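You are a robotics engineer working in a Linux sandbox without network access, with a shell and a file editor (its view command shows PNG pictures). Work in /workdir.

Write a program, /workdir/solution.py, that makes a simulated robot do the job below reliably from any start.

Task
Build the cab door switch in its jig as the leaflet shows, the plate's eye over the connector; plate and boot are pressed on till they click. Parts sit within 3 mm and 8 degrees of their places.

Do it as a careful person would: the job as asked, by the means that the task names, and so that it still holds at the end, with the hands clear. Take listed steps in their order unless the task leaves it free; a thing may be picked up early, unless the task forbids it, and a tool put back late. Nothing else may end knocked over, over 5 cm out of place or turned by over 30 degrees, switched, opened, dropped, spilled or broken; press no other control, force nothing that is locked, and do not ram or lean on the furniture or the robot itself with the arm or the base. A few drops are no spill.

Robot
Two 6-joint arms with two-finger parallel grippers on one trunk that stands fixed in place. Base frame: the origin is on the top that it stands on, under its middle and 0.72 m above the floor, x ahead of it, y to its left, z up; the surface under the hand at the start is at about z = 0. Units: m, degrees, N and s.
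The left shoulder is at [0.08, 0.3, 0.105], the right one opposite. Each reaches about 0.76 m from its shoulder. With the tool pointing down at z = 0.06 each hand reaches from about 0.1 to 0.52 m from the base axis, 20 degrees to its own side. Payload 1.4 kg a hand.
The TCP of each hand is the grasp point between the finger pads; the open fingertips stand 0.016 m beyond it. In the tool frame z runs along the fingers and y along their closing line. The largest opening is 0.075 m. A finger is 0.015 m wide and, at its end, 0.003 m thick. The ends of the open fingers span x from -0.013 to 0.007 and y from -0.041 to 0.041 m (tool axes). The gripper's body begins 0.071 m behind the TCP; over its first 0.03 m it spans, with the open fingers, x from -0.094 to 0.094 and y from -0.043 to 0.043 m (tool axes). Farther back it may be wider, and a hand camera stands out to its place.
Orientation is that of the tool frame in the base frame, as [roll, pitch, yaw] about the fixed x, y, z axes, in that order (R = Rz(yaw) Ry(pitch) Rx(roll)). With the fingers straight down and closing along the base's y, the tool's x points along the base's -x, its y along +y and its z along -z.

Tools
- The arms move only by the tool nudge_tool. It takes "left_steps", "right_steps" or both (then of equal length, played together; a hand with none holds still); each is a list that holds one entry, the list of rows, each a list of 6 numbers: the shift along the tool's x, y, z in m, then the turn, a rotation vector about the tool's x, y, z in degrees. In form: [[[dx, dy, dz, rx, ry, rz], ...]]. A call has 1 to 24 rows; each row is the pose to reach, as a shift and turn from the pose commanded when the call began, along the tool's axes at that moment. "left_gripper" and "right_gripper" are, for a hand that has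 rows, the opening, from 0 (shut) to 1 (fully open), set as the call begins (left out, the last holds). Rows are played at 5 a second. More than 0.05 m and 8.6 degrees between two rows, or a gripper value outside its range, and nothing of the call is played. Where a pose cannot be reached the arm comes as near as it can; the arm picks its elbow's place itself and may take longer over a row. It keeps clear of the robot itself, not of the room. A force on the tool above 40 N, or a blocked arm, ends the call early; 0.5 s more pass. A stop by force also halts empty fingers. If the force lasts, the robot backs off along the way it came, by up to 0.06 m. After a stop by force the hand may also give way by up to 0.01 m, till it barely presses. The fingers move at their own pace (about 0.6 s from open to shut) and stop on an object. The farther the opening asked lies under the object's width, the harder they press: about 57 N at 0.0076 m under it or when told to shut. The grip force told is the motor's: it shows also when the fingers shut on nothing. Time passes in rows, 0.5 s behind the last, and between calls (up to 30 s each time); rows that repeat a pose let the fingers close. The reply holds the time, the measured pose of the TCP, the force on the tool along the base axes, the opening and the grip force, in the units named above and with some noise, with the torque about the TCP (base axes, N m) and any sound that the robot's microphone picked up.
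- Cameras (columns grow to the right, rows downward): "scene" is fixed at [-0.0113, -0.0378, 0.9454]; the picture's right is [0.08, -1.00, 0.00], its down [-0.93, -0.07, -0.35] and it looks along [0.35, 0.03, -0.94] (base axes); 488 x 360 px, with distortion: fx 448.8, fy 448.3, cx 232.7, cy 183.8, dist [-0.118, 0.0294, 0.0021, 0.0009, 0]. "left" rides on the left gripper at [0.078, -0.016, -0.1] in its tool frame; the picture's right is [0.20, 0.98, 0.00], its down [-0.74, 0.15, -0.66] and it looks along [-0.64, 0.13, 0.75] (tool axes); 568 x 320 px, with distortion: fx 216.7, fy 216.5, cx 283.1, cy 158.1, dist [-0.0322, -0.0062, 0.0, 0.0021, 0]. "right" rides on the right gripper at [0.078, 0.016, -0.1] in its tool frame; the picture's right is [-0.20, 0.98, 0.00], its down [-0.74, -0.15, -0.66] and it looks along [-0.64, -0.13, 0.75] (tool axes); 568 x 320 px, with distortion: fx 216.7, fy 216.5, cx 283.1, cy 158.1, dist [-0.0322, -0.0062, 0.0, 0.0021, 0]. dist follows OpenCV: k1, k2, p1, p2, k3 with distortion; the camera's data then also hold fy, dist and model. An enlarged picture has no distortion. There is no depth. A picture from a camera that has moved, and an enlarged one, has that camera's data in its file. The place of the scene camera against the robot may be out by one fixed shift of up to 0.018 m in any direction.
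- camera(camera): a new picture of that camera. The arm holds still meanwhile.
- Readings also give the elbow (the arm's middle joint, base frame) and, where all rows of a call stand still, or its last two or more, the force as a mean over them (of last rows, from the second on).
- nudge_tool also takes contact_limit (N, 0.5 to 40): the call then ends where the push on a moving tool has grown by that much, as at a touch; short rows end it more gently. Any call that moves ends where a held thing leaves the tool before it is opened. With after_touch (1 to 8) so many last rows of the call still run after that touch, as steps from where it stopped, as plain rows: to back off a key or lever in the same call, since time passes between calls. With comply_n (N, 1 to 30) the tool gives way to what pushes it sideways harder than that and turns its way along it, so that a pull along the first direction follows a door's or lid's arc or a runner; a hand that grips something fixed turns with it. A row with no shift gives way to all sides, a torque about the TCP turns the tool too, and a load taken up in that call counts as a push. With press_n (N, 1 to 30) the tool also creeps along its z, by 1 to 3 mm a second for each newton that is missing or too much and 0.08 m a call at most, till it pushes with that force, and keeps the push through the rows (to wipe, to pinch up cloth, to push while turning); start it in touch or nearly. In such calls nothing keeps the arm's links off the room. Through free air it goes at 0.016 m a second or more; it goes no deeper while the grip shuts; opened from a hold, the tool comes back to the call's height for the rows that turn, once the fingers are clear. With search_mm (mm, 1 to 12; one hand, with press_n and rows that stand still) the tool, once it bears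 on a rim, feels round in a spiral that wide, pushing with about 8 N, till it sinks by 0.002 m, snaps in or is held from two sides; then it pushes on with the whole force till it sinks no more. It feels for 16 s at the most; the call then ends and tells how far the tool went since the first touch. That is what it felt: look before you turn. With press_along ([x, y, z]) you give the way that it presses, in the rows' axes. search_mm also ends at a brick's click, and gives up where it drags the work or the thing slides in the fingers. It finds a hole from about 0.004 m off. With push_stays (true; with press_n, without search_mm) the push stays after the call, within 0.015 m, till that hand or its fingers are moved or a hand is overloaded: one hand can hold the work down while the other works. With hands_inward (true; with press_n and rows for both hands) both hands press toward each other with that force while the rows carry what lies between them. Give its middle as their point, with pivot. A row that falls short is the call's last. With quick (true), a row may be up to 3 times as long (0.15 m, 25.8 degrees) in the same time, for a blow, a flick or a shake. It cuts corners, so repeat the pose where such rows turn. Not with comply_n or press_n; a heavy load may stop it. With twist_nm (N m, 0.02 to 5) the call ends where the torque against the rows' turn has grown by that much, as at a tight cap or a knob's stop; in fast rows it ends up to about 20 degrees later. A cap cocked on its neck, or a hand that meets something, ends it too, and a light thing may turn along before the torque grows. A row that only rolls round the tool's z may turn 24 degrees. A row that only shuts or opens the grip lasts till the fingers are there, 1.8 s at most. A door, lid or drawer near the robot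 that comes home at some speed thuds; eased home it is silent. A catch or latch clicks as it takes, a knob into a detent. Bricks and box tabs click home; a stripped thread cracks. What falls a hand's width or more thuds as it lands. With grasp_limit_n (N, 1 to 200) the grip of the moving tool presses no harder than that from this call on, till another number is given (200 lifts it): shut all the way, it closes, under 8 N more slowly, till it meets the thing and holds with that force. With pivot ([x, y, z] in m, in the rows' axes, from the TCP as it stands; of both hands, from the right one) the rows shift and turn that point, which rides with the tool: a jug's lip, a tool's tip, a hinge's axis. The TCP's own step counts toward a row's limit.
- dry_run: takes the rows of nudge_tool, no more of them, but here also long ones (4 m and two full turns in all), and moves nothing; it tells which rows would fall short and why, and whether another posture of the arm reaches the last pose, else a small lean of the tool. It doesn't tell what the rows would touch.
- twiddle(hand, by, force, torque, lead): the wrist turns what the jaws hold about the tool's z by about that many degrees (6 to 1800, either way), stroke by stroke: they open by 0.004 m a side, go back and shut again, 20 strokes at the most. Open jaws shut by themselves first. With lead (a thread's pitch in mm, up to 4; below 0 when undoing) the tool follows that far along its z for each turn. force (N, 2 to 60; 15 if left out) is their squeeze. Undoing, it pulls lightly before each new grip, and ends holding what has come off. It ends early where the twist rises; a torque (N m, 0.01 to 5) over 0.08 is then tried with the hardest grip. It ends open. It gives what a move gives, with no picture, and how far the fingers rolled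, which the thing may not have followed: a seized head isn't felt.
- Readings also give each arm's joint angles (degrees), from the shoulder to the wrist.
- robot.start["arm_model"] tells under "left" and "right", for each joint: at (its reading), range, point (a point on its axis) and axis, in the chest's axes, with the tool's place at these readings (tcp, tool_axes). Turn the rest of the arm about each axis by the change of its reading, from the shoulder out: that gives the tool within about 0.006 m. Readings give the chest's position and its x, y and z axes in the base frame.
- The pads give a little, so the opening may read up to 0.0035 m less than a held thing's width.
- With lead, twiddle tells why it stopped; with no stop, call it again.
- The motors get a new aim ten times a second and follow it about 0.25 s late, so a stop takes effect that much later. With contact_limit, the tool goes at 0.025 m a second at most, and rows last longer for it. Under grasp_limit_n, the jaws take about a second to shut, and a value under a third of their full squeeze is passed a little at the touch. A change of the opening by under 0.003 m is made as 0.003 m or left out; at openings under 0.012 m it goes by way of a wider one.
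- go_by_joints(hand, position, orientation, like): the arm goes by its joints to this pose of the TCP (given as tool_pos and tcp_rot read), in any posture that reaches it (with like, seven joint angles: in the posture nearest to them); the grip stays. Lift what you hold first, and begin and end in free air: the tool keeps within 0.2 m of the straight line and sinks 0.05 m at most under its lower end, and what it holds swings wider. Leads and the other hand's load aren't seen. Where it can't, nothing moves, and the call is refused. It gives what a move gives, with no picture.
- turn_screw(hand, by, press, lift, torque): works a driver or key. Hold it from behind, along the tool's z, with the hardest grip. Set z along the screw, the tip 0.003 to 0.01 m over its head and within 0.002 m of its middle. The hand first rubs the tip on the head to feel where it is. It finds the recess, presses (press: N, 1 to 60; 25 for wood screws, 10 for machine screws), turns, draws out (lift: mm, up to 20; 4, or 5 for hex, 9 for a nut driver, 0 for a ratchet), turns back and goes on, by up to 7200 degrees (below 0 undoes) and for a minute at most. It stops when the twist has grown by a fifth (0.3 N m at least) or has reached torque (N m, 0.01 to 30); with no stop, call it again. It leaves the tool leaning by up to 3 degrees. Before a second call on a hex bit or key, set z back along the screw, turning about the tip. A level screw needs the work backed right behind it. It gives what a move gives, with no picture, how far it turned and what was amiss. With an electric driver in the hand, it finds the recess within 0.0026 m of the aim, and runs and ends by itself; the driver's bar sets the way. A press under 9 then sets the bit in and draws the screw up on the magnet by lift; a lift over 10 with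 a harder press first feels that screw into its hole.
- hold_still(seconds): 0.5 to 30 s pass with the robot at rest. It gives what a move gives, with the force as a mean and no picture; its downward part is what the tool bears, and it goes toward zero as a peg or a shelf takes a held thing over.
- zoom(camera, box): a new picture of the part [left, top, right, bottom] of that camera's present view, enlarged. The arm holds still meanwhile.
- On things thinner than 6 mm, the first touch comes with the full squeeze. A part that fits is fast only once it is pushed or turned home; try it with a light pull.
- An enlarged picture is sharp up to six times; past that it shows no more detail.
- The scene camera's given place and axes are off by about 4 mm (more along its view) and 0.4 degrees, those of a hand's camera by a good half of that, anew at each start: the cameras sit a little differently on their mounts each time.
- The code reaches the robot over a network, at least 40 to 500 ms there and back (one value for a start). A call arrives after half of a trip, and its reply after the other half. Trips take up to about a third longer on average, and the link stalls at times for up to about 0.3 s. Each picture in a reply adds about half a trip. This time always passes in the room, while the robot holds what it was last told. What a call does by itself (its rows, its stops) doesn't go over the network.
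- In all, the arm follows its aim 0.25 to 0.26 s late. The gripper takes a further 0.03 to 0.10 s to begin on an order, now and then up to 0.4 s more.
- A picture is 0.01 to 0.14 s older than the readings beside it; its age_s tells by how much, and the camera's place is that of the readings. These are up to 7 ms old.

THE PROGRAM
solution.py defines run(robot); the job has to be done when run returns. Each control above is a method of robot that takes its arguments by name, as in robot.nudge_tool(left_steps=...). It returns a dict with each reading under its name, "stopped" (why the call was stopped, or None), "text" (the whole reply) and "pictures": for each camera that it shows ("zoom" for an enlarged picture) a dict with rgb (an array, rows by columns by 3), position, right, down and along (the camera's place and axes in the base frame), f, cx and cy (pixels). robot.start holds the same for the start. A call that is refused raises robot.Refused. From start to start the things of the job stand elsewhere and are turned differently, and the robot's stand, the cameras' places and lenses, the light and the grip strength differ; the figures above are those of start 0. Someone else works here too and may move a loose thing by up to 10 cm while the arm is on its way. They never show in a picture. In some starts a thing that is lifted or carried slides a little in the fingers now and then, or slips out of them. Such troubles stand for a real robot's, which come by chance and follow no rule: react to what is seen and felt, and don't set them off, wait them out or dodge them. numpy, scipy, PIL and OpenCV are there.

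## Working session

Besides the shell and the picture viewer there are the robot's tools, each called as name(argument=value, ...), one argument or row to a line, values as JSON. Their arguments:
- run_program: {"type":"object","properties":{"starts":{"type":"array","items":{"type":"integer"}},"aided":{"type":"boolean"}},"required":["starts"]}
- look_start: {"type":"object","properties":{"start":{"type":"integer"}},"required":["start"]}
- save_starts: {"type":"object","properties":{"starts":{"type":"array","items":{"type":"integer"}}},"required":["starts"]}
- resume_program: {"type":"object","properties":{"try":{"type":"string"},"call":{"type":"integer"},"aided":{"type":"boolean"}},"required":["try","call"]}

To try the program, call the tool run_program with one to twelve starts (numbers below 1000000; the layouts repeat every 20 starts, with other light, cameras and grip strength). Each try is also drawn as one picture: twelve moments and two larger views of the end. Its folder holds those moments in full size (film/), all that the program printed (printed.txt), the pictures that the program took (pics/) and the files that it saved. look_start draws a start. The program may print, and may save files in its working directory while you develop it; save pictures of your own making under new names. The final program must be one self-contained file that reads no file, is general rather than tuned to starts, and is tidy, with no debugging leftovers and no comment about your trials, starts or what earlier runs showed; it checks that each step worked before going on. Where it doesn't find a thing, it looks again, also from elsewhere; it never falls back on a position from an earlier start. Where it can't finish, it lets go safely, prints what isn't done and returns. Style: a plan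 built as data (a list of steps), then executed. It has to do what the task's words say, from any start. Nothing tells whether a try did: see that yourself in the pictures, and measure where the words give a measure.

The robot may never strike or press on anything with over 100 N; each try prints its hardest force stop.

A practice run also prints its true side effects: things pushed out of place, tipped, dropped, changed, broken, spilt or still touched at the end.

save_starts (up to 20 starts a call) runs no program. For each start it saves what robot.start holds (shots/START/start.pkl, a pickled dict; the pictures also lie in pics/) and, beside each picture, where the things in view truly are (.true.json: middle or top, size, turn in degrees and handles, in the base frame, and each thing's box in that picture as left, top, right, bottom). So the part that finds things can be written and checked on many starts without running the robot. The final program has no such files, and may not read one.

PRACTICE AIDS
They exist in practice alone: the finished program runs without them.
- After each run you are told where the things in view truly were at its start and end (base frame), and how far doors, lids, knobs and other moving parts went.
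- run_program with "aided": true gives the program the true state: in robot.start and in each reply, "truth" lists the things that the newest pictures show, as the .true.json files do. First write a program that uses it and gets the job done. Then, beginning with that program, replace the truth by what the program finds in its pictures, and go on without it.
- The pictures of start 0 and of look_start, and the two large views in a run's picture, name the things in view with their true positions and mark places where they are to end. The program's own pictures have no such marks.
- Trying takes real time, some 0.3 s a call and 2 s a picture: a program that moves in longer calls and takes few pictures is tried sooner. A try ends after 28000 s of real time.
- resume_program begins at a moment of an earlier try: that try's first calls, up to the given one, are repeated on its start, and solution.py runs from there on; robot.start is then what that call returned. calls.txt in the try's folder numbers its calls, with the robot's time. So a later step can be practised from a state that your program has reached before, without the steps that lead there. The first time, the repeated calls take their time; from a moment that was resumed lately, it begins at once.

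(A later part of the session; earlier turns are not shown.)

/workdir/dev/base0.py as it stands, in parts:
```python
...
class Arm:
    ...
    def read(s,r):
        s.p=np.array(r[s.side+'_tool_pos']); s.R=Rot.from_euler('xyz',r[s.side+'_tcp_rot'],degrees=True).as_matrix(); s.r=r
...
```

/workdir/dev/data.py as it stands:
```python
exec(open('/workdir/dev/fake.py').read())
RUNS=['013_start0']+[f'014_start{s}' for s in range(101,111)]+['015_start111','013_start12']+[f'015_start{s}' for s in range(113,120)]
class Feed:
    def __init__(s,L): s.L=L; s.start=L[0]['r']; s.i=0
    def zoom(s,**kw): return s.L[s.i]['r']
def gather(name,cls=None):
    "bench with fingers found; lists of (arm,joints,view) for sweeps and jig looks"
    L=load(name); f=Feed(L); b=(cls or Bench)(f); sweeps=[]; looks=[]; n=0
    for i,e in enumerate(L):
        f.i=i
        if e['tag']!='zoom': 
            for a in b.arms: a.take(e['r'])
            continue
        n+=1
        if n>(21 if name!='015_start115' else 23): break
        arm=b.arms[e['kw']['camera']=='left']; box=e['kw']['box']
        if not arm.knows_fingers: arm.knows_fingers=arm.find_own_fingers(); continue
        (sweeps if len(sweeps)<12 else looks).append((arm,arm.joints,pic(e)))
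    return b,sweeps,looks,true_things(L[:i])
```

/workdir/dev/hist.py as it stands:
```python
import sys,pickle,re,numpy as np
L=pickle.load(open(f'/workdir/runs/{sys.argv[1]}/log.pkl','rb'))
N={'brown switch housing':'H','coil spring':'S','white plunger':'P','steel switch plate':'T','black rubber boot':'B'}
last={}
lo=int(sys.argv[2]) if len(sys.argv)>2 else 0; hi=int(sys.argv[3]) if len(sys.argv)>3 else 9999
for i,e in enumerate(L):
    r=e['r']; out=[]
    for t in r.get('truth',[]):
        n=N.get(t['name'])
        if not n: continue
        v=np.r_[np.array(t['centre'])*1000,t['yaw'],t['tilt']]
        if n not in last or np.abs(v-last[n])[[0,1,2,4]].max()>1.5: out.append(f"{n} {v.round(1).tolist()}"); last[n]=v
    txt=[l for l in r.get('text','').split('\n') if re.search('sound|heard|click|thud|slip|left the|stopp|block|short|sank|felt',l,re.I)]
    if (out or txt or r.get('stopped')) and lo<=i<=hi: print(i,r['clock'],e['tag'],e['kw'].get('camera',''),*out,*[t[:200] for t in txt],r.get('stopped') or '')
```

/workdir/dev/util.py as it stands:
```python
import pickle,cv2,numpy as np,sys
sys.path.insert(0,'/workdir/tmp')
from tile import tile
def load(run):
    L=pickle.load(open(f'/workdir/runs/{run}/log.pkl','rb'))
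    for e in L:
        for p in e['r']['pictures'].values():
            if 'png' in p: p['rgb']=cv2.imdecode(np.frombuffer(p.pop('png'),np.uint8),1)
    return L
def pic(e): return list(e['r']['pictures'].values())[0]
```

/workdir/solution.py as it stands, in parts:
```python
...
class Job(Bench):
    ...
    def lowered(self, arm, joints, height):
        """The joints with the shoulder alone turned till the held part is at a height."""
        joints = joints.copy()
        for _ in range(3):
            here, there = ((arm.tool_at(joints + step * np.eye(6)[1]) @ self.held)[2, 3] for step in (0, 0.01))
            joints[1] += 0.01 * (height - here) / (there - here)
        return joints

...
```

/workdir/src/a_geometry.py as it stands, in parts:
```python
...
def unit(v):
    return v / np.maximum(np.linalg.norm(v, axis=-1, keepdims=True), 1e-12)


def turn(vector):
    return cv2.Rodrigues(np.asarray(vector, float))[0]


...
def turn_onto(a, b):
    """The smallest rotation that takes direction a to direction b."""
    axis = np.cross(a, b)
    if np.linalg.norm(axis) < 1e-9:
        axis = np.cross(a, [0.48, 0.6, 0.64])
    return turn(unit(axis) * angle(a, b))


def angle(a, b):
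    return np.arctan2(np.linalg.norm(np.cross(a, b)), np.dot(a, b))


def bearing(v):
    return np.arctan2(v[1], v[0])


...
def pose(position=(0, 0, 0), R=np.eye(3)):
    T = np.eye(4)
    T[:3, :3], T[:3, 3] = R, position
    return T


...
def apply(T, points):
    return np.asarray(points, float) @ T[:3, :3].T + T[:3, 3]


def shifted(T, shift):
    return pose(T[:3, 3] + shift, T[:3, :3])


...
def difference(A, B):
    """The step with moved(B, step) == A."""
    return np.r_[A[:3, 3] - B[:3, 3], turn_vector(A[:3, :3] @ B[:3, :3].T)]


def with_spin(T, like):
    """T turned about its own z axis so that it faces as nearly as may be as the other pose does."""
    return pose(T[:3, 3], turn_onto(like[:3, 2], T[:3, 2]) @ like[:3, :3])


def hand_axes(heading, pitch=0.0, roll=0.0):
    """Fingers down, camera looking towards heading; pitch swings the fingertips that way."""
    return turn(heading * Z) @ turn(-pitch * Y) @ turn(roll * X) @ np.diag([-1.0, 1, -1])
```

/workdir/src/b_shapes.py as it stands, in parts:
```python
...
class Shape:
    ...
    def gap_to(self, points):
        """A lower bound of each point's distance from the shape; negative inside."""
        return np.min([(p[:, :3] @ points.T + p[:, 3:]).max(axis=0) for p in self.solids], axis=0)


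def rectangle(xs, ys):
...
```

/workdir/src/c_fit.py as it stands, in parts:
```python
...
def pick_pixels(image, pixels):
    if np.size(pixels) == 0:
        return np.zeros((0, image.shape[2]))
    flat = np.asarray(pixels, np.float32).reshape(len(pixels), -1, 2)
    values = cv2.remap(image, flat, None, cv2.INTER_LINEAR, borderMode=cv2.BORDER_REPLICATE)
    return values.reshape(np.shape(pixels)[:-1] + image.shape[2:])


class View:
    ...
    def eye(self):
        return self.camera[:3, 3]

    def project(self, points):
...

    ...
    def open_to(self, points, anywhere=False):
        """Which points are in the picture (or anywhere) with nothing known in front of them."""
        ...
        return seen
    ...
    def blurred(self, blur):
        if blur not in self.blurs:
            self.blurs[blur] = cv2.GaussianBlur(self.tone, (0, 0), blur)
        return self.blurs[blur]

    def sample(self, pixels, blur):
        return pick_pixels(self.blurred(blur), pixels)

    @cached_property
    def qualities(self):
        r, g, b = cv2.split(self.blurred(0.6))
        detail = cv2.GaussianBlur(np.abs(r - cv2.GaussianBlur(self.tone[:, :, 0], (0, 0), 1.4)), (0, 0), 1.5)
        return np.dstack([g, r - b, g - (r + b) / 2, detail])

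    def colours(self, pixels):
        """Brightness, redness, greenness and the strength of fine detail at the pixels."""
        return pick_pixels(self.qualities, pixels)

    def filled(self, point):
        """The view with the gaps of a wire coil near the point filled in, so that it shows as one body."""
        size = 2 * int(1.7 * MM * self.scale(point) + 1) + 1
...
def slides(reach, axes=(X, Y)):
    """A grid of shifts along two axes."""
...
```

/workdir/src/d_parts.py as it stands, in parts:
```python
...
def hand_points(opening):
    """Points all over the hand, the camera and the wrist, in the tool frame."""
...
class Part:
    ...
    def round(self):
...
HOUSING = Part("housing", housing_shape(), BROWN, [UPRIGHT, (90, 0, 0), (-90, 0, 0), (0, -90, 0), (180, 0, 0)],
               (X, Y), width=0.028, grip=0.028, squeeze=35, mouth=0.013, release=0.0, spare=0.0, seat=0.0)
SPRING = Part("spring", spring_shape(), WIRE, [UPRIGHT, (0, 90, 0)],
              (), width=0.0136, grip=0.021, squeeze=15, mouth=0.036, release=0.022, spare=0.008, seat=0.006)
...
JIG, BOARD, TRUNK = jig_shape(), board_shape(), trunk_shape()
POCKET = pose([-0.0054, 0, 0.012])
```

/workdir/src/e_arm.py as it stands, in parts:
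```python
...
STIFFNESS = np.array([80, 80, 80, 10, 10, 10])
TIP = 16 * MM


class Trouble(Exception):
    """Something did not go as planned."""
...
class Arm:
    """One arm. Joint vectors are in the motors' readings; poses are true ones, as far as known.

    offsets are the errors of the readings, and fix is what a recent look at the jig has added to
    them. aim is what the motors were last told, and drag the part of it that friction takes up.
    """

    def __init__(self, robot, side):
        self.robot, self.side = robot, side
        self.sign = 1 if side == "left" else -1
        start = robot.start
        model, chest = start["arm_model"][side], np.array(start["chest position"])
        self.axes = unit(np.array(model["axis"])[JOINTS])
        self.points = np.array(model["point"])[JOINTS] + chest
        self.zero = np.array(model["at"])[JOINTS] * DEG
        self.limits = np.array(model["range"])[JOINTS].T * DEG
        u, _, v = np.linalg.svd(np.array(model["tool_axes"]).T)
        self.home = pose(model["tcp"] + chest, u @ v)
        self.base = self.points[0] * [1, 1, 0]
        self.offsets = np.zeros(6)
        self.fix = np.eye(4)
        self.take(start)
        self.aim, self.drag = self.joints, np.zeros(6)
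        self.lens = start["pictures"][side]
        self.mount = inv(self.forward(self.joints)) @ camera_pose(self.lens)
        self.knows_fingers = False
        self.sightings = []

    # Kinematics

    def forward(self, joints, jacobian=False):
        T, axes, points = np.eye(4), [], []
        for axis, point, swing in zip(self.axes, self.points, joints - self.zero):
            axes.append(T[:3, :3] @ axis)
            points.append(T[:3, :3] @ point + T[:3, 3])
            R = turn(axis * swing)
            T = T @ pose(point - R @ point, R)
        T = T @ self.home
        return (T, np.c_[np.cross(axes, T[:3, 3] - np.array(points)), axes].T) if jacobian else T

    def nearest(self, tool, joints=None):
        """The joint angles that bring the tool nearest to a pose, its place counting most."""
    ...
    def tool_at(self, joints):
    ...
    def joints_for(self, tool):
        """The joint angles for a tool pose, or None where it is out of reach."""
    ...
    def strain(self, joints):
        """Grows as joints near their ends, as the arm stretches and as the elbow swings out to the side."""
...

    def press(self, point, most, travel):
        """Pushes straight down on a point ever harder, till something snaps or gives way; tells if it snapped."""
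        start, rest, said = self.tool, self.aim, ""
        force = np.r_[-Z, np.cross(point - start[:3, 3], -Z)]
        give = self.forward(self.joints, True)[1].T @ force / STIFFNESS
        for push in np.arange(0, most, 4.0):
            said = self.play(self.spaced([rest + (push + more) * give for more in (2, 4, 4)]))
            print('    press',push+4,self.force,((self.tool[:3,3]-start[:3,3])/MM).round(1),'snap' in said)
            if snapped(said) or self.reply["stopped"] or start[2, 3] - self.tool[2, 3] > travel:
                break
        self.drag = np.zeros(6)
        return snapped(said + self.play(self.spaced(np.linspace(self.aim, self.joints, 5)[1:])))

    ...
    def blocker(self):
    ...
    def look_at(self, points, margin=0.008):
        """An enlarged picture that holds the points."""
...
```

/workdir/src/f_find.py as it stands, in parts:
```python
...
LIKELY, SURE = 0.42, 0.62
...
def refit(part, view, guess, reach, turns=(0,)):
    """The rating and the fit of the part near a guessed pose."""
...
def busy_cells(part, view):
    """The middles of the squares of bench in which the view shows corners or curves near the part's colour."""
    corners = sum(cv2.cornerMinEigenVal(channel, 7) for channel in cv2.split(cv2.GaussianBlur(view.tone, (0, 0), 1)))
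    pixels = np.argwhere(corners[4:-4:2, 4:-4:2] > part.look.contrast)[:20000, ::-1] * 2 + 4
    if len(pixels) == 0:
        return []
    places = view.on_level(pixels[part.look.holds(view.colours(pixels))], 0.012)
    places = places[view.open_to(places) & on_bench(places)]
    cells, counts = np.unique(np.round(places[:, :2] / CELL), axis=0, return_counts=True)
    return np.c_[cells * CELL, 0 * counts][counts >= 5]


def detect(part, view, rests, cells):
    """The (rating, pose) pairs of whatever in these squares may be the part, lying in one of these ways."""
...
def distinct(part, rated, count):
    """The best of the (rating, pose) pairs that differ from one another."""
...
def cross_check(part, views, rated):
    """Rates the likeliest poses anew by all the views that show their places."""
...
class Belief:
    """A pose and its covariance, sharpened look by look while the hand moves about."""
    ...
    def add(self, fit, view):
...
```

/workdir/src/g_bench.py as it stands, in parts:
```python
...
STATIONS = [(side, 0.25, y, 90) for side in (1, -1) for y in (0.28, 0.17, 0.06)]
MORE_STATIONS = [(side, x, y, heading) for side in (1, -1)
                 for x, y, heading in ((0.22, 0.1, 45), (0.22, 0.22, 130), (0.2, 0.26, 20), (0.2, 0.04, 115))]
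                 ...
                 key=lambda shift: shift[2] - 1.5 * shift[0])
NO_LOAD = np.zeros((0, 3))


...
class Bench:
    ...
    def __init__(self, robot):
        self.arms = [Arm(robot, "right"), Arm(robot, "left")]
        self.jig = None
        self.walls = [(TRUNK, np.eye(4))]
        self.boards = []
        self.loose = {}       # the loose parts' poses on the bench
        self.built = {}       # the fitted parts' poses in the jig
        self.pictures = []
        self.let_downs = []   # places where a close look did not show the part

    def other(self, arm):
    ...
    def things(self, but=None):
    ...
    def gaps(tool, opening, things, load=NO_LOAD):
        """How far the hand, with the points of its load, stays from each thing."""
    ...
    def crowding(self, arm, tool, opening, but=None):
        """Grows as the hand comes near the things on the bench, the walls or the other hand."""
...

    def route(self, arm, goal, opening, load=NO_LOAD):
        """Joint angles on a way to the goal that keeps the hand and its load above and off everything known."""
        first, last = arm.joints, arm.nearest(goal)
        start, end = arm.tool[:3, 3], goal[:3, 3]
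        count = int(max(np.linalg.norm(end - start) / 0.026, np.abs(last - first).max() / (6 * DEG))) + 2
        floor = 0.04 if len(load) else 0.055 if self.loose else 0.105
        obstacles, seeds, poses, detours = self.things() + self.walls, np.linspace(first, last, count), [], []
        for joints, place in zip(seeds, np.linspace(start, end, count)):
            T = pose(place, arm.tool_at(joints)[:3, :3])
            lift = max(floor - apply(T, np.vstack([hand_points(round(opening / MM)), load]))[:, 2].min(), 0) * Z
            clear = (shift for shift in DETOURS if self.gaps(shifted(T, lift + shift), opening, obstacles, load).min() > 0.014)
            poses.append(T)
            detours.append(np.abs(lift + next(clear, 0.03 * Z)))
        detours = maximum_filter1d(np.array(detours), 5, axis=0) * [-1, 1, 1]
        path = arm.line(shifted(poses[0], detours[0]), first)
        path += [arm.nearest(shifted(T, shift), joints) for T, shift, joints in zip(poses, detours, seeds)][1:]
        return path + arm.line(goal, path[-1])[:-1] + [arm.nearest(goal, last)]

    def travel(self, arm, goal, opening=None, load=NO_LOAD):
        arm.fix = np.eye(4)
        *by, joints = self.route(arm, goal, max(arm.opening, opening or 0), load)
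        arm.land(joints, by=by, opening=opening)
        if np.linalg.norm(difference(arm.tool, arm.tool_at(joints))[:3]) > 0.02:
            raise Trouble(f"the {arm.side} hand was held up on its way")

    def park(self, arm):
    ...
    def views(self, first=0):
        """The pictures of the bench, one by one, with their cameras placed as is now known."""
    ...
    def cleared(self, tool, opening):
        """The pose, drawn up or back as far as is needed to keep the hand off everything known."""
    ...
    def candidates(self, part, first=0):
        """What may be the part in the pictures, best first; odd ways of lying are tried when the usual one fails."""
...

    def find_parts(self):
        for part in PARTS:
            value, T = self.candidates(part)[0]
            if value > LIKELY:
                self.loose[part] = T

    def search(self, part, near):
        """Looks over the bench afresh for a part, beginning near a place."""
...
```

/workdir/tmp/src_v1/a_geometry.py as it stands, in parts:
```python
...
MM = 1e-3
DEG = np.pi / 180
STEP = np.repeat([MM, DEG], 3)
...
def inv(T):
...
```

View /workdir/start0/pics/000_scene.png

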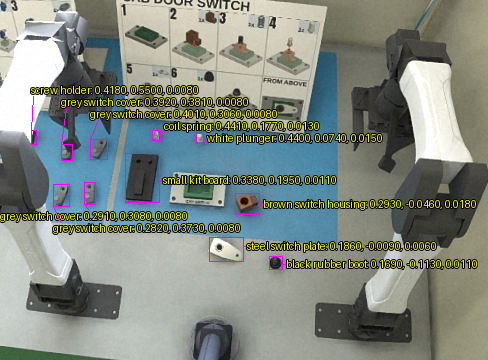

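```bash
cd /workdir && cat runs/013_start12/printed.txt | cut -c1-200 | head -170; cat dev/t4.py dev/t3.py; cat dev/lib.py
```

```text
True True True True True jig [ 0.2158  0.0134 -0.    ] -90.75947159580934 [array([ 0. ,  0.2,  0.4,  1. ,  1.6, -0.3]), array([ 2. , -0.3, -0.2, -0.4,  2.6,  1.6])]
grasp housing right 0.39
  inspect housing 0.82 [-3.8 -2.9 -0.7 -0.6 -0.1 -0.9]
  inspect housing 0.88 [ 0.   0.4 -0.2 -0.1 -0.3 -0.1]
  at grasp [-0.6 -0.3 -0.9 -0.1  0.2 -0.3]
  opening 0.0271 29.0
    jig right 0.89 342 [-0.8  0.4  2.3  0.3 -0.2  0. ]
    jig left 0.8 366 [-0.7 -1.6 -3.5  0.7  0.8  0.3]
  locate housing 0.82 358 [-0.6 -0.3  0.  -0.  -0.  -0.2]
  settled [ 1.5  2.2 -0.   0.1 -0.1 -0.2] gap 5.7
  settled [ 0.1  1.  -0.   0.1 -0.   0.1] gap 7.6
  settled [-0.3  0.  -0.   0.1  0.3  0.1] gap 9.6
    jig right 0.88 337 [ 0.7 -0.4 -0.3  0.  -0.1 -0.1]
    jig left 0.82 367 [ 0.3 -0.4  0.8  0.   0.1 -0.1]
  locate housing 0.79 349 [-0.1 -0.1  0.  -0.   0.   0.2]
  seen [ 0.5 -0.3 -0.   0.2  0.1 -0.2]
  dipped [-0.5 -1.6 -5.6 -1.2  0.1  0.1] [-0.2  0.   0.4]
  lowered [-0.2 -1.   1.9 -0.4 -0.1  0. ] [-0.9  0.4  4.8] False
  press 5 [-1.2 -0.7  3.6] [-0.8 -0.2 -0.3] None False
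    jig right 0.9 359 [ 0.7 -0.9  0.1 -0.1 -0.1 -0. ]
    jig left 0.89 328 [ 0.2 -0.1  0.3  0.  -0.   0. ]
  locate housing 0.64 456 [-0.2 -0.5  1.9  0.3  0.2 -0.3]
grasp spring right 0.0
  inspect spring 0.59 [-4.3 -3.2 -0.6  0.2 -0.3  0.1]
  inspect spring 0.99 [ 0.2 -0.1 -0.2 -0.2 -0.3 -0.3]
  at grasp [ 0.   0.2 -0.2 -0.3  0.  -0. ]
  opening 0.013 13.3
    jig right 0.86 424 [-0.6  1.3  1.1  0.4  0.   0. ]
    jig left 0.76 355 [-1.8 -1.9 -3.1  0.7  0.9  0. ]
  locate spring 0.69 100 [ 0.2  0.8 -1.5 -0.6  1.   0. ]
  settled [ 0.6  1.2 -0.   0.5 -0.1 -0. ] gap 11.4
  settled [ 0.   1.1 -0.   0.   0.  -0. ] gap 7.7
  settled [-0.2 -0.2 -0.  -0.2  0.1  0. ] gap 6.9
    jig right 0.78 419 [ 1.  -0.8 -0.3  0.1 -0.1 -0.2]
    jig left 0.79 366 [ 0.8 -0.2  0.7  0.  -0.   0. ]
  locate spring 0.68 101 [-0.1 -0.1 -0.2 -0.8 -0.4 -0. ]
  seen [ 0.8 -0.9 -0.   0.7  0.3 -0. ]
  settled [ 1.1 -0.7 -0.  -0.   0.   0. ] gap 8.0
  settled [ 0.2  0.8 -0.  -0.2 -0.   0. ] gap 8.9
  settled [ 0.5  1.3 -0.   0.1  0.1  0. ] gap 7.0
  settled [-0.4 -0.7 -0.  -0.2 -0.   0. ] gap 8.4
    jig right 0.8 423 [-0.1  0.1  0.2 -0.1  0.1 -0. ]
    jig left 0.83 363 [ 0.6 -0.3  0.6 -0.1 -0.  -0. ]
  locate spring 0.73 100 [-0.   0.1  0.2 -0.1  0.4  0. ]
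  seen [-0.4 -0.6 -0.  -0.1 -0.4 -0. ]
  dipped [ 0.1  0.4 -2.9 -0.4  0.6  0.4] [0.  0.1 0.2]
  lowered [-0.2 -0.3 -1.7 -0.4  0.6  0. ] [0.3 1.7 0.9] False
    jig right 0.81 444 [-0.4 -0.4  0.1 -0.1  0.   0.1]
    jig left 0.9 368 [ 0.2 -0.4 -0.  -0.   0.   0.1]
  locate spring 0.0 0 [0. 0. 0. 0. 0. 0.]
grasp plunger left 0.0
  inspect plunger 0.0 [ 16.  -20.3   0.    0.   -0.   -0. ]
  inspect plunger 0.06 [ 7.9  3.4 -0.1 -0.  -0.  -0. ]
  at grasp [ 4.  -7.7 -1.  -0.1 -0.3 -0.1]
  inspect plunger 0.0 [-4.8 -4.3 -0.   0.   0.  -0. ]
  at grasp [-0.5  6.1 -1.2 -0.2  0.2  0. ]
  inspect plunger 0.0 [-2.1 -0.6  0.  -0.   0.  -0. ]
  at grasp [-1.3  2.1  1.9  0.3 -0.  -0.1]
  opening 0.0 40.0
    jig left 0.81 436 [-0.5 -1.   0.5 -0.   0.1  0. ]
    jig right 0.82 374 [ 2.7  0.7 -3.9  0.   0.7 -0.6]
  locate plunger 0.14 188 [ 1.4  0.3  0.6 -1.4  0.8  0. ]
  settled [-0.9  1.  -0.   0.2  0.3  0. ] gap 8.6
  settled [ 1.4 -1.  -0.  -0.4 -0.2  0. ] gap 8.1
  settled [ 0.3 -0.5 -0.  -0.3 -0.3 -0. ] gap 9.3
    jig left 0.79 427 [0.3 0.5 0.2 0.1 0.2 0. ]
    jig right 0.87 397 [ 0.6  0.4  1.2  0.1 -0.  -0. ]
  locate plunger 0.15 188 [-0.2  0.3  0.2  0.   0.7 -0. ]
  seen [ 0.9 -0.4 -0.  -0.2 -0.8 -0. ]
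  settled [-0.4 -0.  -0.   0.1  0.1  0. ] gap 7.4
    jig left 0.81 443 [-0.2  0.1  0.3  0.   0.1  0. ]
    jig right 0.86 391 [ 0.2  0.   0.4  0.  -0.  -0. ]
  locate plunger 0.16 186 [ 0.2  0.8 -0.4 -1.   0.4 -0. ]
  seen [-0.7 -0.6 -0.   1.2 -0.1 -0. ]
  settled [ 0.8 -0.2 -0.  -0.  -0.  -0. ] gap 8.5
  settled [-0.8  0.3 -0.   0.1  0.1  0. ] gap 8.7
  settled [-1.   0.7 -0.   0.  -0.  -0. ] gap 10.4
  settled [ 0.4 -0.3 -0.   0.   0.  -0. ] gap 7.8
    jig left 0.78 426 [ 0.9  0.3  0.2  0.1 -0.   0.1]
    jig right 0.86 395 [ 0.4  0.1  0.9  0.1 -0.1 -0. ]
  locate plunger 0.22 186 [ 0.4  0.3 -0.5 -0.5  0.8 -0. ]
  seen [ 0.8 -0.3 -0.   0.7 -0.8 -0. ]
  dipped [-1.7  0.1 -4.1 -0.1  1.  -0.1] [-0.2  1.3 -0.3]
  lowered [ 0.6 -0.2 -2.  -0.1  0.2 -0.1] [ 0.4 -0.1  0.8] False
    jig left 0.74 434 [-1.1  0.8  0.2  0.2  0.  -0.2]
    jig right 0.86 390 [ 0.1 -0.1  0.3  0.   0.  -0. ]
  locate plunger 0.28 184 [-0.5  0.6  0.9  0.6 -0.7 -0. ]
grasp plate left 2.72
  inspect plate 0.76 [-6.1 -2.2 -2.6 10.5 -0.5 -3.8]
  inspect plate 0.9 [ 0.1  0.3  1.2  1.5  0.5 -0.7]
  at grasp [ 1.2 -0.6 -2.2  2.  -0.2 -0.2]
  inspect plate 0.87 [ 0.1  0.7 -0.2  0.5 -0.1 -0.2]
  at grasp [-0.1 -1.2 -3.6  0.9  0.3  0.3]
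  inspect plate 0.9 [ 0.3  0.  -0.   0.1 -0.1 -0.1]
  at grasp [ 1.5  1.2 -3.1  0.4  0.7 -0. ]
  opening 0.0333 30.3
    jig left 0.94 211 [-0.9 -0.7  0.6 -0.1 -0.1 -0.1]
    jig right 0.84 376 [ 2.5  0.7 -4.   0.   0.7 -0.6]
  locate plate 0.76 455 [-0.1  1.1  2.   0.5  1.1  0.3]
  settled [-0.7  0.7 -0.   0.   0.4  0.3] gap 6.5
  settled [ 0.8  1.  -0.   0.3  0.1 -0.3] gap 6.5
  settled [ 1.4 -0.7 -0.  -0.3 -0.2  0.1] gap 8.9
  settled [ 0.8 -1.5 -0.  -0.1  0.   0.2] gap 7.6
  settled [-0.3 -0.  -0.  -0.2 -0.   0.1] gap 8.6
    jig left 0.86 224 [ 1.   0.2 -0.1  0.1  0.1  0.3]
    jig right 0.85 406 [ 0.9  0.4  1.4  0.1 -0.  -0. ]
  locate plate 0.74 466 [-0.1  0.1  0.1  0.3 -0.2  0.2]
  seen [ 0.8 -0.1 -0.  -0.4  0.2  0.2]
  dipped [-0.9  1.  -4.9  1.2  0.2 -0.2] [-0.7  0.   0.3]
  lowered [ 0.2 -0.9  2.2  0.1 -0.2 -0.1] [ 0.7 -0.7  5.1] False
  press 6 [1.2 0.  7. ] [-0.4 -0.2 -0.2] None False
  press 12 [ 0.  -1.5 12.6] [-0.7  0.  -0.9] None False
  press 18 [ 0.7 -0.3 18.2] [-1.4 -0.8 -1.6] None False
  press 24 [ 0.3  0.9 22.1] [-1.9 -0.5 -3.3] None False
  press 30 [-0.9  1.6 19.7] [ -1.6  -0.6 -17.4] None False
    jig left 0.88 227 [-0.6  0.5  0.8  0.1 -0.  -0. ]
    jig right 0.81 357 [0.2 0.1 0.6 0.  0.1 0. ]
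  locate plate 0.81 582 [ 0.3  0.1  0.7 -0.2 -0.6 -0.2]
grasp boot left 0.0
  inspect boot 0.8 [-5.5 -4.4  0.8 -0.3 -0.3 -0. ]
  inspect boot 0.94 [-0.4 -0.4  1.  -0.1 -0.1  0. ]
  at grasp [-1.8  0.6 -0.8  0.2 -0.4 -0.2]
  inspect boot 0.92 [-0.3  0.2  0.6 -0.1 -0.1  0. ]
  at grasp [-0.8  0.9 -0.4  0.1  0.3 -0.1]
  opening 0.0193 11.4
    jig left 0.74 381 [-0.3  0.4  0.4  0.5  0.5  0.1]
    jig right 0.81 359 [ 2.7  0.8 -3.   0.1  0.7 -0.5]
  locate boot 0.47 150 [ 0.9  1.2  0.6 -1.4 -0.6 -0. ]
  settled [ 0.8 -1.  -0.   0.   0.1  0. ] gap 5.9
  settled [ 1.3  0.  -0.  -0.1 -0.2 -0. ] gap 9.5
  settled [ 0.4  0.8 -0.   0.2 -0.1 -0. ] gap 8.9
  settled [ 0.6 -0.1 -0.  -0.1 -0.1 -0. ] gap 9.6
    jig left 0.74 365 [0.  0.  0.1 0.  0.1 0.1]
    jig right 0.86 366 [ 0.9  0.7  1.3  0.1 -0.  -0. ]
  locate boot 0.7 168 [-0.9 -0.5  0.1  1.3 -2.1  0.1]
  seen [ 1.7  0.3 -0.  -1.4  2.1  0. ]
  settled [-1.  -0.6 -0.  -0.1  0.1  0. ] gap 8.5
  settled [ 0.3 -0.9 -0.  -0.   0.1  0. ] gap 7.6
  settled [ 0.   0.5 -0.  -0.  -0.  -0. ] gap 9.1
    jig left 0.74 378 [-0.4 -0.2  0.1 -0.   0.  -0. ]
    jig right 0.86 365 [ 0.4  0.2  0.7  0.  -0.  -0. ]
  locate boot 0.64 171 [ 0.5 -0.5 -1.5  1.   1.3 -0. ]
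  seen [-0.9  0.9 -0.  -0.7 -1.1 -0. ]
  settled [-1.   1.1 -0.   0.2  0.2  0. ] gap 9.3
  dipped [-0.2  0.  -5.   0.8  0.4 -0.3] [-0.3  0.2 -0.3]
  lowered [ 1.  -1.4  0.6  0.2  0.   0. ] [1.2 0.5 3.2] False
  press 6 [-0.8  1.   5.3] [ 0.4 -0.2 -0.8] None False
  press 12 [-0.5 -0.4  8.1] [ 1.3  0.  -1.3] None False
  press 18 [-1.6 -0.1 16.2] [ 0.5 -0.5 -2.4] None False
  press 24 [-1.8  1.3 20.7] [ 1.6 -0.2 -3. ] None False
  press 30 [-0.6 -1.2 25.9] [ 1.7 -0.  -3.7] None False
    jig left 0.75 386 [-0.7  0.5 -0.1 -0.1  0.  -0.1]
    jig right 0.83 365 [ 0.  -0.   0.5  0.   0.   0. ]
  locate boot 0.57 308 [-0.7  0.5  2.1  0.6 -0.1 -0. ]
calls 212 pics 83 cpu 13 True

def run(robot):
    np.set_printoptions(suppress=True)
    job=Job(robot); job.survey(); from_truth(job,robot)
    print('jig',job.jig[:3,3].round(4),bearing(job.jig[:3,0])/DEG,[(a.offsets/DEG).round(1) for a in job.arms])
    for part in PARTS:
        arm=job.pick(part); said=job.put_in(arm,part)
        if part in (HOUSING,PLATE,BOOT):
            job.press(arm,(arm.tool@job.held)[:3,3],[0,5] if part is HOUSING else [0,6,12,18,24,30])
        job.let_go(arm,part)
        fit=job.locate(arm,part,lambda:job.seat(part),[1,1,3,2,2,2])
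        job.built[part]=inv(job.jig)@(fit.pose if part is HOUSING else job.seat(part))
        job.other(arm).look_at(apply(job.seat(part),part.shape.corners),0.002)
    robot.zoom(camera='scene',box=[150,100,330,233])

def run(robot):
    np.set_printoptions(suppress=True,linewidth=150)
    b=Bench(robot); arm=b.arms[0]; rng=np.random.default_rng(1)
    arm.play(arm.spaced(arm.line(pose([0.24, *arm.tool[1:3, 3]], arm.tool[:3, :3]), arm.joints, 0.03)))
    b.travel(arm,pose([0.23,0.0,0.085],hand_axes(1.0)))
    q0=arm.joints; A=APPROACH*DEG
    def alt(a): return [x*(-1)**k for k,x in enumerate(a)]
    prof={'ease':[1.5*x for x in EASE],'step1.5':[1.5,1.5,1.5,0,0],'step2.5':[2.4,2.4,2.4,0,0],'ramp':[2.4,2.4,1.6,.8,0,0],
      'dither1':alt([1.6,1.5,1.4,1.3,1.2,1.1,1,.9,.8,.7,.6,.5,.4,.3,.2,.1])+[0],
      'dither2':[x for y in alt([1.2,1.05,.9,.8,.7,.6,.5,.4,.3,.2,.1]) for x in (y,y)]+[0],
      'dither3':alt([1.2,1.2,1.1,1.1,1,1,.9,.9,.8,.8,.7,.7,.6,.6,.5,.5,.4,.4,.3,.3,.2,.2,.1])+[0]}
    for n,p in prof.items():
        E=[]
        for k in range(7):
            q=q0+rng.normal(0,0.5,6)*DEG
            arm.play([q-s*A for s in p]); E.append((q-arm.joints)/A)
        print(n,np.mean(E,0).round(2),np.std(E,0).round(2))
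    for k in range(2):
        q=q0+rng.normal(0,0.5,6)*DEG; arm.play([q-s*A for s in prof['ramp']]); print('wait 0',((q-arm.joints)/A).round(2))
        for t in (1,3,10,20):
            arm.take(robot.hold_still(seconds=t)); print('wait',t,((q-arm.joints)/A).round(2))
    for j in (5,4,3):
      for k in range(2):
        q=q0+rng.normal(0,0.5,6)*DEG; arm.play([q-s*A for s in prof['ramp']]); print('shake',j,((q-arm.joints)/A).round(2),end=' ')
        arm.play([q+s*DEG*np.eye(6)[j] for s in alt([2.5]*20)]+[q]); print(((q-arm.joints)/A).round(2))
import glob,sys
sys.path.insert(0,'/workdir/dev')
from util import *
for f in sorted(glob.glob('/workdir/src/[a-y]_*.py')):
    exec(compile(open(f).read(),f,'exec'))
def campose(p):
    R=np.c_[p['right'],p['down'],p['along']]
    u,_,v=np.linalg.svd(R)
    return pose(p['position'],u@v)
def toolpose(r,side):
    return pose(r[side+'_tool_pos'],Rotation.from_euler('xyz',r[side+'_tcp_rot'],degrees=True).as_matrix())
def draw(view,items,sc=1,crop=None):
    im=cv2.resize(view.rgb[:,:,::-1],None,fx=sc,fy=sc,interpolation=cv2.INTER_CUBIC)
    for k,(shape,T) in enumerate(items):
        _,_,px,n=view.edges_of(shape,T)
        for p in px: cv2.circle(im,tuple(int(round(c*16)) for c in (p+0.5)*sc-0.5),10,[(0,0,255),(255,0,255),(0,255,255),(0,255,0),(255,255,0),(0,128,255)][k%6],-1,cv2.LINE_AA,4)
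    return im
def straight(p):
    p=dict(p)
    if 'dist' in p:
        K=np.array([[p['f'],0,p['cx']],[0,p.get('fy',p['f']),p['cy']],[0,0,1]]); K2=K.copy(); K2[1,1]=p['f']
        p['rgb']=cv2.undistort(np.ascontiguousarray(p['rgb']),K,np.array(p['dist'],float),None,K2)
    return p
def truth(s):
    import json
    D={}
    for f in glob.glob(f'/workdir/shots/{s}/pics/*.true.json'):
        j=json.load(open(f))
        if isinstance(j,dict): j=[v for v in j.values() if isinstance(v,list)][0] if any(isinstance(v,list) for v in j.values()) else []
        for t in j:
            if isinstance(t,dict): D.setdefault(t['name'],t)
    return D
np.set_printoptions(suppress=True,linewidth=200)
```

```bash
cd /workdir && python3 dev/hist.py 013_start12 | cut -c1-220 | head -90; cat tmp/d1.py; ls runs/013_start12
```

```text
0 0.0 start  H [197.0, -151.0, 18.0, 81.0, 0.0] S [300.0, -94.0, 13.0, -131.0, 0.0] P [309.0, 71.0, 15.0, 145.0, 0.0] T [282.0, -9.0, 9.0, 17.0, 18.0] B [208.0, -81.0, 11.0, 165.0, 0.0] 
48 92.8 nudge_tool  H [197.0, -87.0, 102.0, 155.0, 1.0] 
49 98.3 nudge_tool  H [212.0, -8.0, 101.0, -110.0, 1.0] 
50 101.7 nudge_tool  H [218.0, 13.0, 51.0, -90.0, 1.0] 
55 114.4 nudge_tool  H [217.0, 12.0, 48.0, -89.0, 1.0] 
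56 119.9 nudge_tool  H [217.0, 14.0, 50.0, -89.0, 1.0] 
57 125.3 nudge_tool  H [218.0, 15.0, 52.0, -90.0, 2.0] 
60 128.3 nudge_tool  H [218.0, 12.0, 37.0, -90.0, 1.0] 
61 130.0 nudge_tool  H [218.0, 12.0, 30.0, -90.0, 1.0] 
77 164.6 nudge_tool  S [219.0, 21.0, 70.0, -92.0, 1.0] 
82 177.2 nudge_tool  S [216.0, 21.0, 71.0, -92.0, 2.0] 
83 182.7 nudge_tool  S [217.0, 20.0, 67.0, -92.0, 2.0] 
90 210.6 nudge_tool  S [219.0, 21.0, 68.0, -92.0, 3.0] 
93 213.5 nudge_tool  S [218.0, 20.0, 56.0, -92.0, 1.0] 
94 215.3 nudge_tool  S [218.0, 19.0, 44.0, -92.0, 1.0] 
95 216.6 nudge_tool  S [218.0, 21.0, 31.0, -92.0, 0.0] 
101 228.2 nudge_tool  P [349.0, -4.0, 7.0, -139.0, 97.0] 
148 330.5 nudge_tool  T [245.0, -7.0, 101.0, -52.0, 5.0] 
149 334.8 nudge_tool  T [219.0, 3.0, 75.0, -90.0, 1.0] 
153 346.2 nudge_tool  T [219.0, 1.0, 73.0, -91.0, 2.0] 
154 351.6 nudge_tool  T [217.0, 0.0, 73.0, -90.0, 2.0] 
155 357.1 nudge_tool  T [216.0, 2.0, 75.0, -91.0, 1.0] 
160 371.1 nudge_tool  T [217.0, 2.0, 60.0, -91.0, 1.0] 
161 373.3 nudge_tool  T [218.0, 1.0, 48.0, -91.0, 1.0] 
165 378.3 nudge_tool  heard: snap 
182 408.7 nudge_tool  B [217.0, 22.0, 90.0, 179.0, 1.0] 
186 420.0 nudge_tool  B [216.0, 20.0, 84.0, 178.0, 2.0] 
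187 425.5 nudge_tool  B [216.0, 19.0, 87.0, 179.0, 2.0] 
192 442.5 nudge_tool  B [220.0, 20.0, 87.0, 179.0, 3.0] 
193 447.9 nudge_tool  B [218.0, 20.0, 86.0, 178.0, 3.0] 
197 459.6 nudge_tool  B [218.0, 19.0, 89.0, 178.0, 2.0] 
198 461.8 nudge_tool  B [217.0, 20.0, 75.0, 179.0, 3.0] 
199 463.9 nudge_tool  B [218.0, 20.0, 63.0, 179.0, 3.0] 
206 472.8 nudge_tool  S [218.0, 21.0, 31.0, -92.0, 2.0] B [220.0, 20.0, 63.0, -173.0, 2.0] 
207 474.6 nudge_tool  S [218.0, 21.0, 31.0, -92.0, 0.0] B [218.0, 20.0, 62.0, -174.0, 0.0] 
exec(open('/workdir/dev/data.py').read())
import time,multiprocessing as mp
def one(name):
    b,sw,looks,D=gather(name); b.pictures=sw; t=time.time()
    b.jig=find_fixture(JIG,b.views(),GREEN,0.04,0.1); ok=1; j0=b.jig.copy()
    for arm,q,v in sw+looks:
        b.pictures=[(arm,q,v)]; v=next(b.views())
        if v.inside(v.project(b.jig[:3,3]),20): b.sight_jig(arm,q,v,0.06)
    b.pictures=sw
    L=find_leaflets(b.views(),b.jig); t=time.time()-t
    b.walls+=L; t1=time.time(); K=find_fixture(BOARD,b.views(),SLATE,0.06,0.16); tk=D['small kit board']
    print(name,(difference(j0,b.jig)/STEP).round(0),round(t,1),'board',None if K is None else ((K[:2,3]-tk['centre'][:2])*1000).round(0),None if K is None else round(bearing(K[:3,0])/DEG-tk['yaw']-90),round(time.time()-t1,1),flush=True)
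    b.board=K
    for a in b.arms: a.robot=None; a.reply=None
    pickle.dump((b,sw,looks,D),open(f'/workdir/tmp/cal_{name}.pkl','wb'))
cv2.setNumThreads(1)
with mp.Pool(2) as p: p.map(one,RUNS,1)
calls.txt
film
film.png
log.pkl
pics
printed.txt
solution.py
```

```bash
cd /workdir && python3 - <<'EOF'
import re
def sub(f,a,b):
    s=open(f).read(); assert s.count(a)==1,(f,a,s.count(a)); open(f,'w').write(s.replace(a,b))
# arm: what it holds
sub('src/e_arm.py','''        self.sightings = []

    # Kinematics
''','''        self.sightings = []
        self.part, self.hold = None, np.eye(4)

    @property
    def carried(self):
        return self.tool @ self.hold

    @property
    def load(self):
        """The corners of what the hand holds, in the tool frame."""
        return NO_LOAD if self.part is None else apply(self.hold, self.part.shape.corners)

    # Kinematics
''')
sub('src/e_arm.py','TIP = 16 * MM\n','TIP = 16 * MM\nNO_LOAD = np.zeros((0, 3))\n')
sub('src/e_arm.py','''    them. aim is what the motors were last told, and drag the part of it that friction takes up.
''','''    them. aim is what the motors were last told, and drag the part of it that friction takes up.
    part is what the hand holds, and hold is its pose in the tool frame.
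''')
sub('src/e_arm.py','''    def press(self, point, most, travel):''','''    def lowered(self, joints, height):
        """The joints with the shoulder alone turned till the held part is at a height."""
        joints = joints.copy()
        for _ in range(3):
            here, there = ((self.tool_at(joints + step * np.eye(6)[1]) @ self.hold)[2, 3] for step in (0, 0.01))
            joints[1] += 0.01 * (height - here) / (there - here)
        return joints

    def press(self, point, most, travel):''')
sub('src/g_bench.py','NO_LOAD = np.zeros((0, 3))\n','')
sub('src/g_bench.py','def route(self, arm, goal, opening, load=NO_LOAD):','def route(self, arm, goal, opening):')
sub('src/g_bench.py','first, last = arm.joints, arm.nearest(goal)\n','first, last, load = arm.joints, arm.nearest(goal), arm.load\n')
sub('src/g_bench.py','def travel(self, arm, goal, opening=None, load=NO_LOAD):','def travel(self, arm, goal, opening=None):')
sub('src/g_bench.py','self.route(arm, goal, max(arm.opening, opening or 0), load)','self.route(arm, goal, max(arm.opening, opening or 0))')
sub('src/g_bench.py','''        self.pictures = []
        for stations in (STATIONS, MORE_STATIONS):
            for station in sorted''','''        first = len(self.pictures)
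        for stations in (STATIONS, MORE_STATIONS):
            for station in sorted''')
sub('src/g_bench.py','''                value, T = self.candidates(part)[0]
            if value > LIKELY:
                self.loose[part] = T
                return''','''                value, T = self.candidates(part, first)[0]
            if value > LIKELY:
                self.loose[part] = T
                return''')
sub('src/g_bench.py','''    def find_parts(self):''','''    def bare_spots(self):
        """The places on the bench round which the newest pictures show nothing."""
        spots = np.array(list(itertools.product(np.arange(0.14, 0.37, 0.025), np.arange(-0.3, 0.31, 0.025), [0])))
        for shape, T in self.things() + self.walls:
            spots = spots[shape.gap_to(apply(inv(T), spots + 0.005 * Z)) > 0.05]
        disc = slides(0.045)[::17]
        disc, bare = disc[np.linalg.norm(disc, axis=1) < 0.045], np.zeros(len(spots), bool)
        for view in self.views():
            for k, spot in enumerate(spots):
                area = (spot + disc)[view.open_to(spot + disc)]
                if len(area) > 0.85 * len(disc):
                    bare[k] = pick_pixels(view.corners[:, :, None], view.project(area)).max() < 0.002
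        return spots[bare]

    def find_parts(self):''')
sub('src/f_find.py','''    corners = sum(cv2.cornerMinEigenVal(channel, 7) for channel in cv2.split(cv2.GaussianBlur(view.tone, (0, 0), 1)))
    pixels = np.argwhere(corners[''','''    pixels = np.argwhere(view.corners[''')
sub('src/c_fit.py','''    def colours(self, pixels):''','''    @cached_property
    def corners(self):
        return sum(cv2.cornerMinEigenVal(channel, 7) for channel in cv2.split(self.blurred(1)))

    def colours(self, pixels):''')
sub('src/c_fit.py','''    if np.size(pixels) == 0:
        return np.zeros((0, image.shape[2]))''','''    if np.size(pixels) == 0:
        return np.zeros((0, image.shape[2]))''')
EOF
cat > src/h_job.py <<'EOF'


# ---------------------------------------------------------------- picking up and putting in

PITCHES = np.array([0, -12, 12, -22, 25, -30, 33, 40]) * DEG
REGRASP = 3.0
RIM = np.array([(x, y, 15) for x, y in rectangle((-36, 40), (-30, 30))]) * MM


@dataclass
class Grasp:
    cost: float
    arm: Arm
    hold: np.ndarray
    opening: float


def spins(part, count):
    return [pose(R=turn(2 * np.pi * k / count * Z)) for k in range(count if part.round else 1)]


def facing(part, T, like):
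    return with_spin(T, like) if part.round else T


def holds(part, place):
    """The ways to take a part as it lies: the hand's pitch, its pose, and the part's pose in it."""
    support = apply(place, part.shape.corners)[:, 2].min()
    ends = [place, place @ pose(2 * part.shape.middle, turn(np.pi * X))] if part is SPRING else [place]
    for pitch, T in itertools.product(PITCHES, ends):
        if not part.round:
            sides = [T[:3, :3] @ side * way for side in part.sides for way in (1, -1)]
        elif abs(T[2, 2]) < 0.7:
            sides = [unit(np.cross(T[:3, 2], Z)) * way for way in (1, -1)]
        else:
            T = pose(T[:3, 3], turn_onto(T[:3, 2], np.sign(T[2, 2]) * Z) @ T[:3, :3])
            sides = [hand_axes(heading * DEG)[:, 1] for heading in range(0, 360, 15) if T[2, 2] > 0 or part is not SPRING]
        for side in sides:
            if abs(side[2]) < 0.5:
                down = unit(side * side[2] - Z)
                R = np.c_[np.cross(side, down), side, down] @ turn(-pitch * Y)
                tool = pose(apply(T, part.grip * Z) - 0.011 * R[:, 2], R)
                lowest = apply(tool, hand_points(round(part.width / MM))[:16])[:, 2].min()
                tool = shifted(tool, max(support + 0.001 - lowest, 0) / down[2] * down)
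                seen = pose(T[:3, 3], np.c_[np.cross(side, T[:3, 2]), side, T[:3, 2]]) if part.round else T
                yield pitch, tool, inv(tool) @ seen


class Job(Bench):
    """Builds the switch."""

    def __init__(self, robot):
        super().__init__(robot)
        self.clicked = set()
        self.failed_grasps = []
        self.trail = np.zeros(3)   # where the part now wanted was last known to be
        self.aside = 1

    def seat(self, part, height):
        return shifted(self.jig @ (POCKET if part is HOUSING else self.built[HOUSING]), height * Z)

    def blockers(self, but=None):
        return [(shape, T, 0.5 * MM) for shape, T in self.things(but)] + [arm.blocker() for arm in self.arms]

    # Choosing how to take a part

    def effort(self, arm, tool, opening, but=None):
        joints = arm.joints_for(tool)
        if joints is None:
            return np.inf
        return arm.strain(joints) + 0.05 * joints[5] ** 2 + self.crowding(arm, tool, opening, but)

    def placing(self, arm, part, hold):
        """The cost of the best way to put in a part that is held so, and its pose as it begins to enter."""
        options = []
        for spin in spins(part, 12):
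            entry = self.seat(part, part.mouth) @ spin
            tools = [shifted(entry, rise * Z) @ inv(hold) for rise in (0.015, part.release + part.spare - part.mouth)]
            options.append((sum(self.effort(arm, tool, part.width + 0.008, part) for tool in tools), entry))
        return min(options, key=lambda option: option[0])

    def choose(self, part, place, arms):
        """The best grasp; one that allows putting the part in is worth more than one that needs a second grasp."""
        best, onward = Grasp(np.inf, arms[0], np.eye(4), 0.075), {}
        for (pitch, tool, hold), arm in itertools.product(holds(part, place), arms):
            cost = (pitch / (35 * DEG)) ** 2 + 0.1 * np.linalg.norm(tool[:3, 3] - arm.base)
            cost += sum(np.abs(difference(tool, other) / STEP).max() < 14 for other in self.failed_grasps)
            if cost > best.cost or self.gaps(tool, part.width + 0.003, [(part.shape, place)]).min() < 0:
                continue
            effort, opening = min((self.effort(arm, tool, part.width + room, part) + extra, part.width + room)
                                  for room, extra in ((0.018, 0), (0.01, 0.4)))
            if cost + effort < best.cost:
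                key = (arm.side, *hold.round(3).ravel())
                if key not in onward:
                    onward[key] = min(self.placing(arm, part, hold)[0], REGRASP)
                best = min(best, Grasp(cost + effort + onward[key], arm, hold, opening), key=lambda grasp: grasp.cost)
        return best

    # Picking up

    def close_look(self, arm, part, place, reach):
        view = arm.look_at(apply(place, part.shape.corners), reach)
        view.blockers = self.blockers(part)
        return view

    def examine(self, grasp, part):
        """Looks at a loose part from two places near by, and gives what they show of its pose."""
        arm, place = grasp.arm, self.loose[part]
        R = hand_axes(bearing((place @ inv(grasp.hold))[:3, 1]) - np.pi / 2)
        self.park(self.other(arm))
        self.aside, views, found = -self.aside, [], []
        for aside, height, reach in ((0.055, 0.095, 0.022), (0, 0.075, 0)):
            self.trail = apply(place, part.shape.middle) * [1, 1, 0]
            tools = [self.cleared(pose(self.trail + way * aside * R[:, 1] + height * Z, R), 0.075) for way in (self.aside, -self.aside)]
            self.travel(arm, min(tools, key=lambda tool: round(min(self.effort(arm, tool, 0.075), 99))), 0.075)
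            views.append(self.close_look(arm, part, place, 0.022 + reach))
            found += detect(part, views[-1], part.rests, np.unique([self.trail + (x, y, 0) for x, y in rectangle(*[(-reach, reach)] * 2)], axis=0))
            rated = cross_check(part, views, found)
            print('  examine',part.name,[(round(v,2),(T[:3,3]/MM).round().tolist(),round(angle(T[:3,2],Z)/DEG),round(bearing(T[:3,0])/DEG)) for v,T in distinct(part,rated,2)])
            value, place = max(rated + [(0, place)], key=lambda item: item[0])
            if value < LIKELY - 0.08 * (aside > 0):
                self.let_downs.append((part, self.loose.pop(part)))
                raise Trouble(f"the {part.name} is not where it was seen")
            self.loose[part] = place
        raised = any(shape.gap_to(apply(inv(T), [self.trail + 0.005 * Z]))[0] < 0.01 for shape, T in self.boards + [(JIG, self.jig)])
        belief = Belief(place, np.diag((np.array([15, 15, 12 if raised else 3, 8, 8, 10]) * STEP) ** 2), views[0].camera)
        for view in views:
            self.track(part, belief, view, 0.012)
        return belief

    def track(self, part, belief, view, reach):
        value, fit = refit(part, view, belief.pose, reach, (-4, 0, 4))
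        before = belief.pose
        if value > 0.3:
            fit.pose = facing(part, fit.pose, belief.pose)
            belief.add(fit, view)
            self.loose[part] = belief.pose
        print('    track',round(value,2),(difference(belief.pose,before)/STEP).round(1))
        return value > 0.3

    def pick(self, part):
        if part not in self.loose:
            self.search(part, self.trail)
        grasp = self.choose(part, self.loose[part], self.arms)
        belief, looker = self.examine(grasp, part), grasp.arm
        own, any_hand = (self.choose(part, belief.pose, arms) for arms in ([looker], self.arms))
        if any_hand.cost < own.cost - 1:
            belief = self.examine(any_hand, part)
            own = self.choose(part, belief.pose, [any_hand.arm])
        arm = own.arm
        if not np.isfinite(own.cost):
            raise Trouble(f"the {part.name} lies out of reach")
        tool = min((tool for _, tool, hold in holds(part, belief.pose) if np.allclose(hold, own.hold)),
                   key=lambda tool: self.effort(arm, tool, own.opening, part))
        print('grasp',part.name,arm.side,round(own.cost,2),(tool[:3,3]/MM).round(),round(angle(tool[:3,2],-Z)/DEG))
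        return arm
EOF
```

```text
(no output)
```

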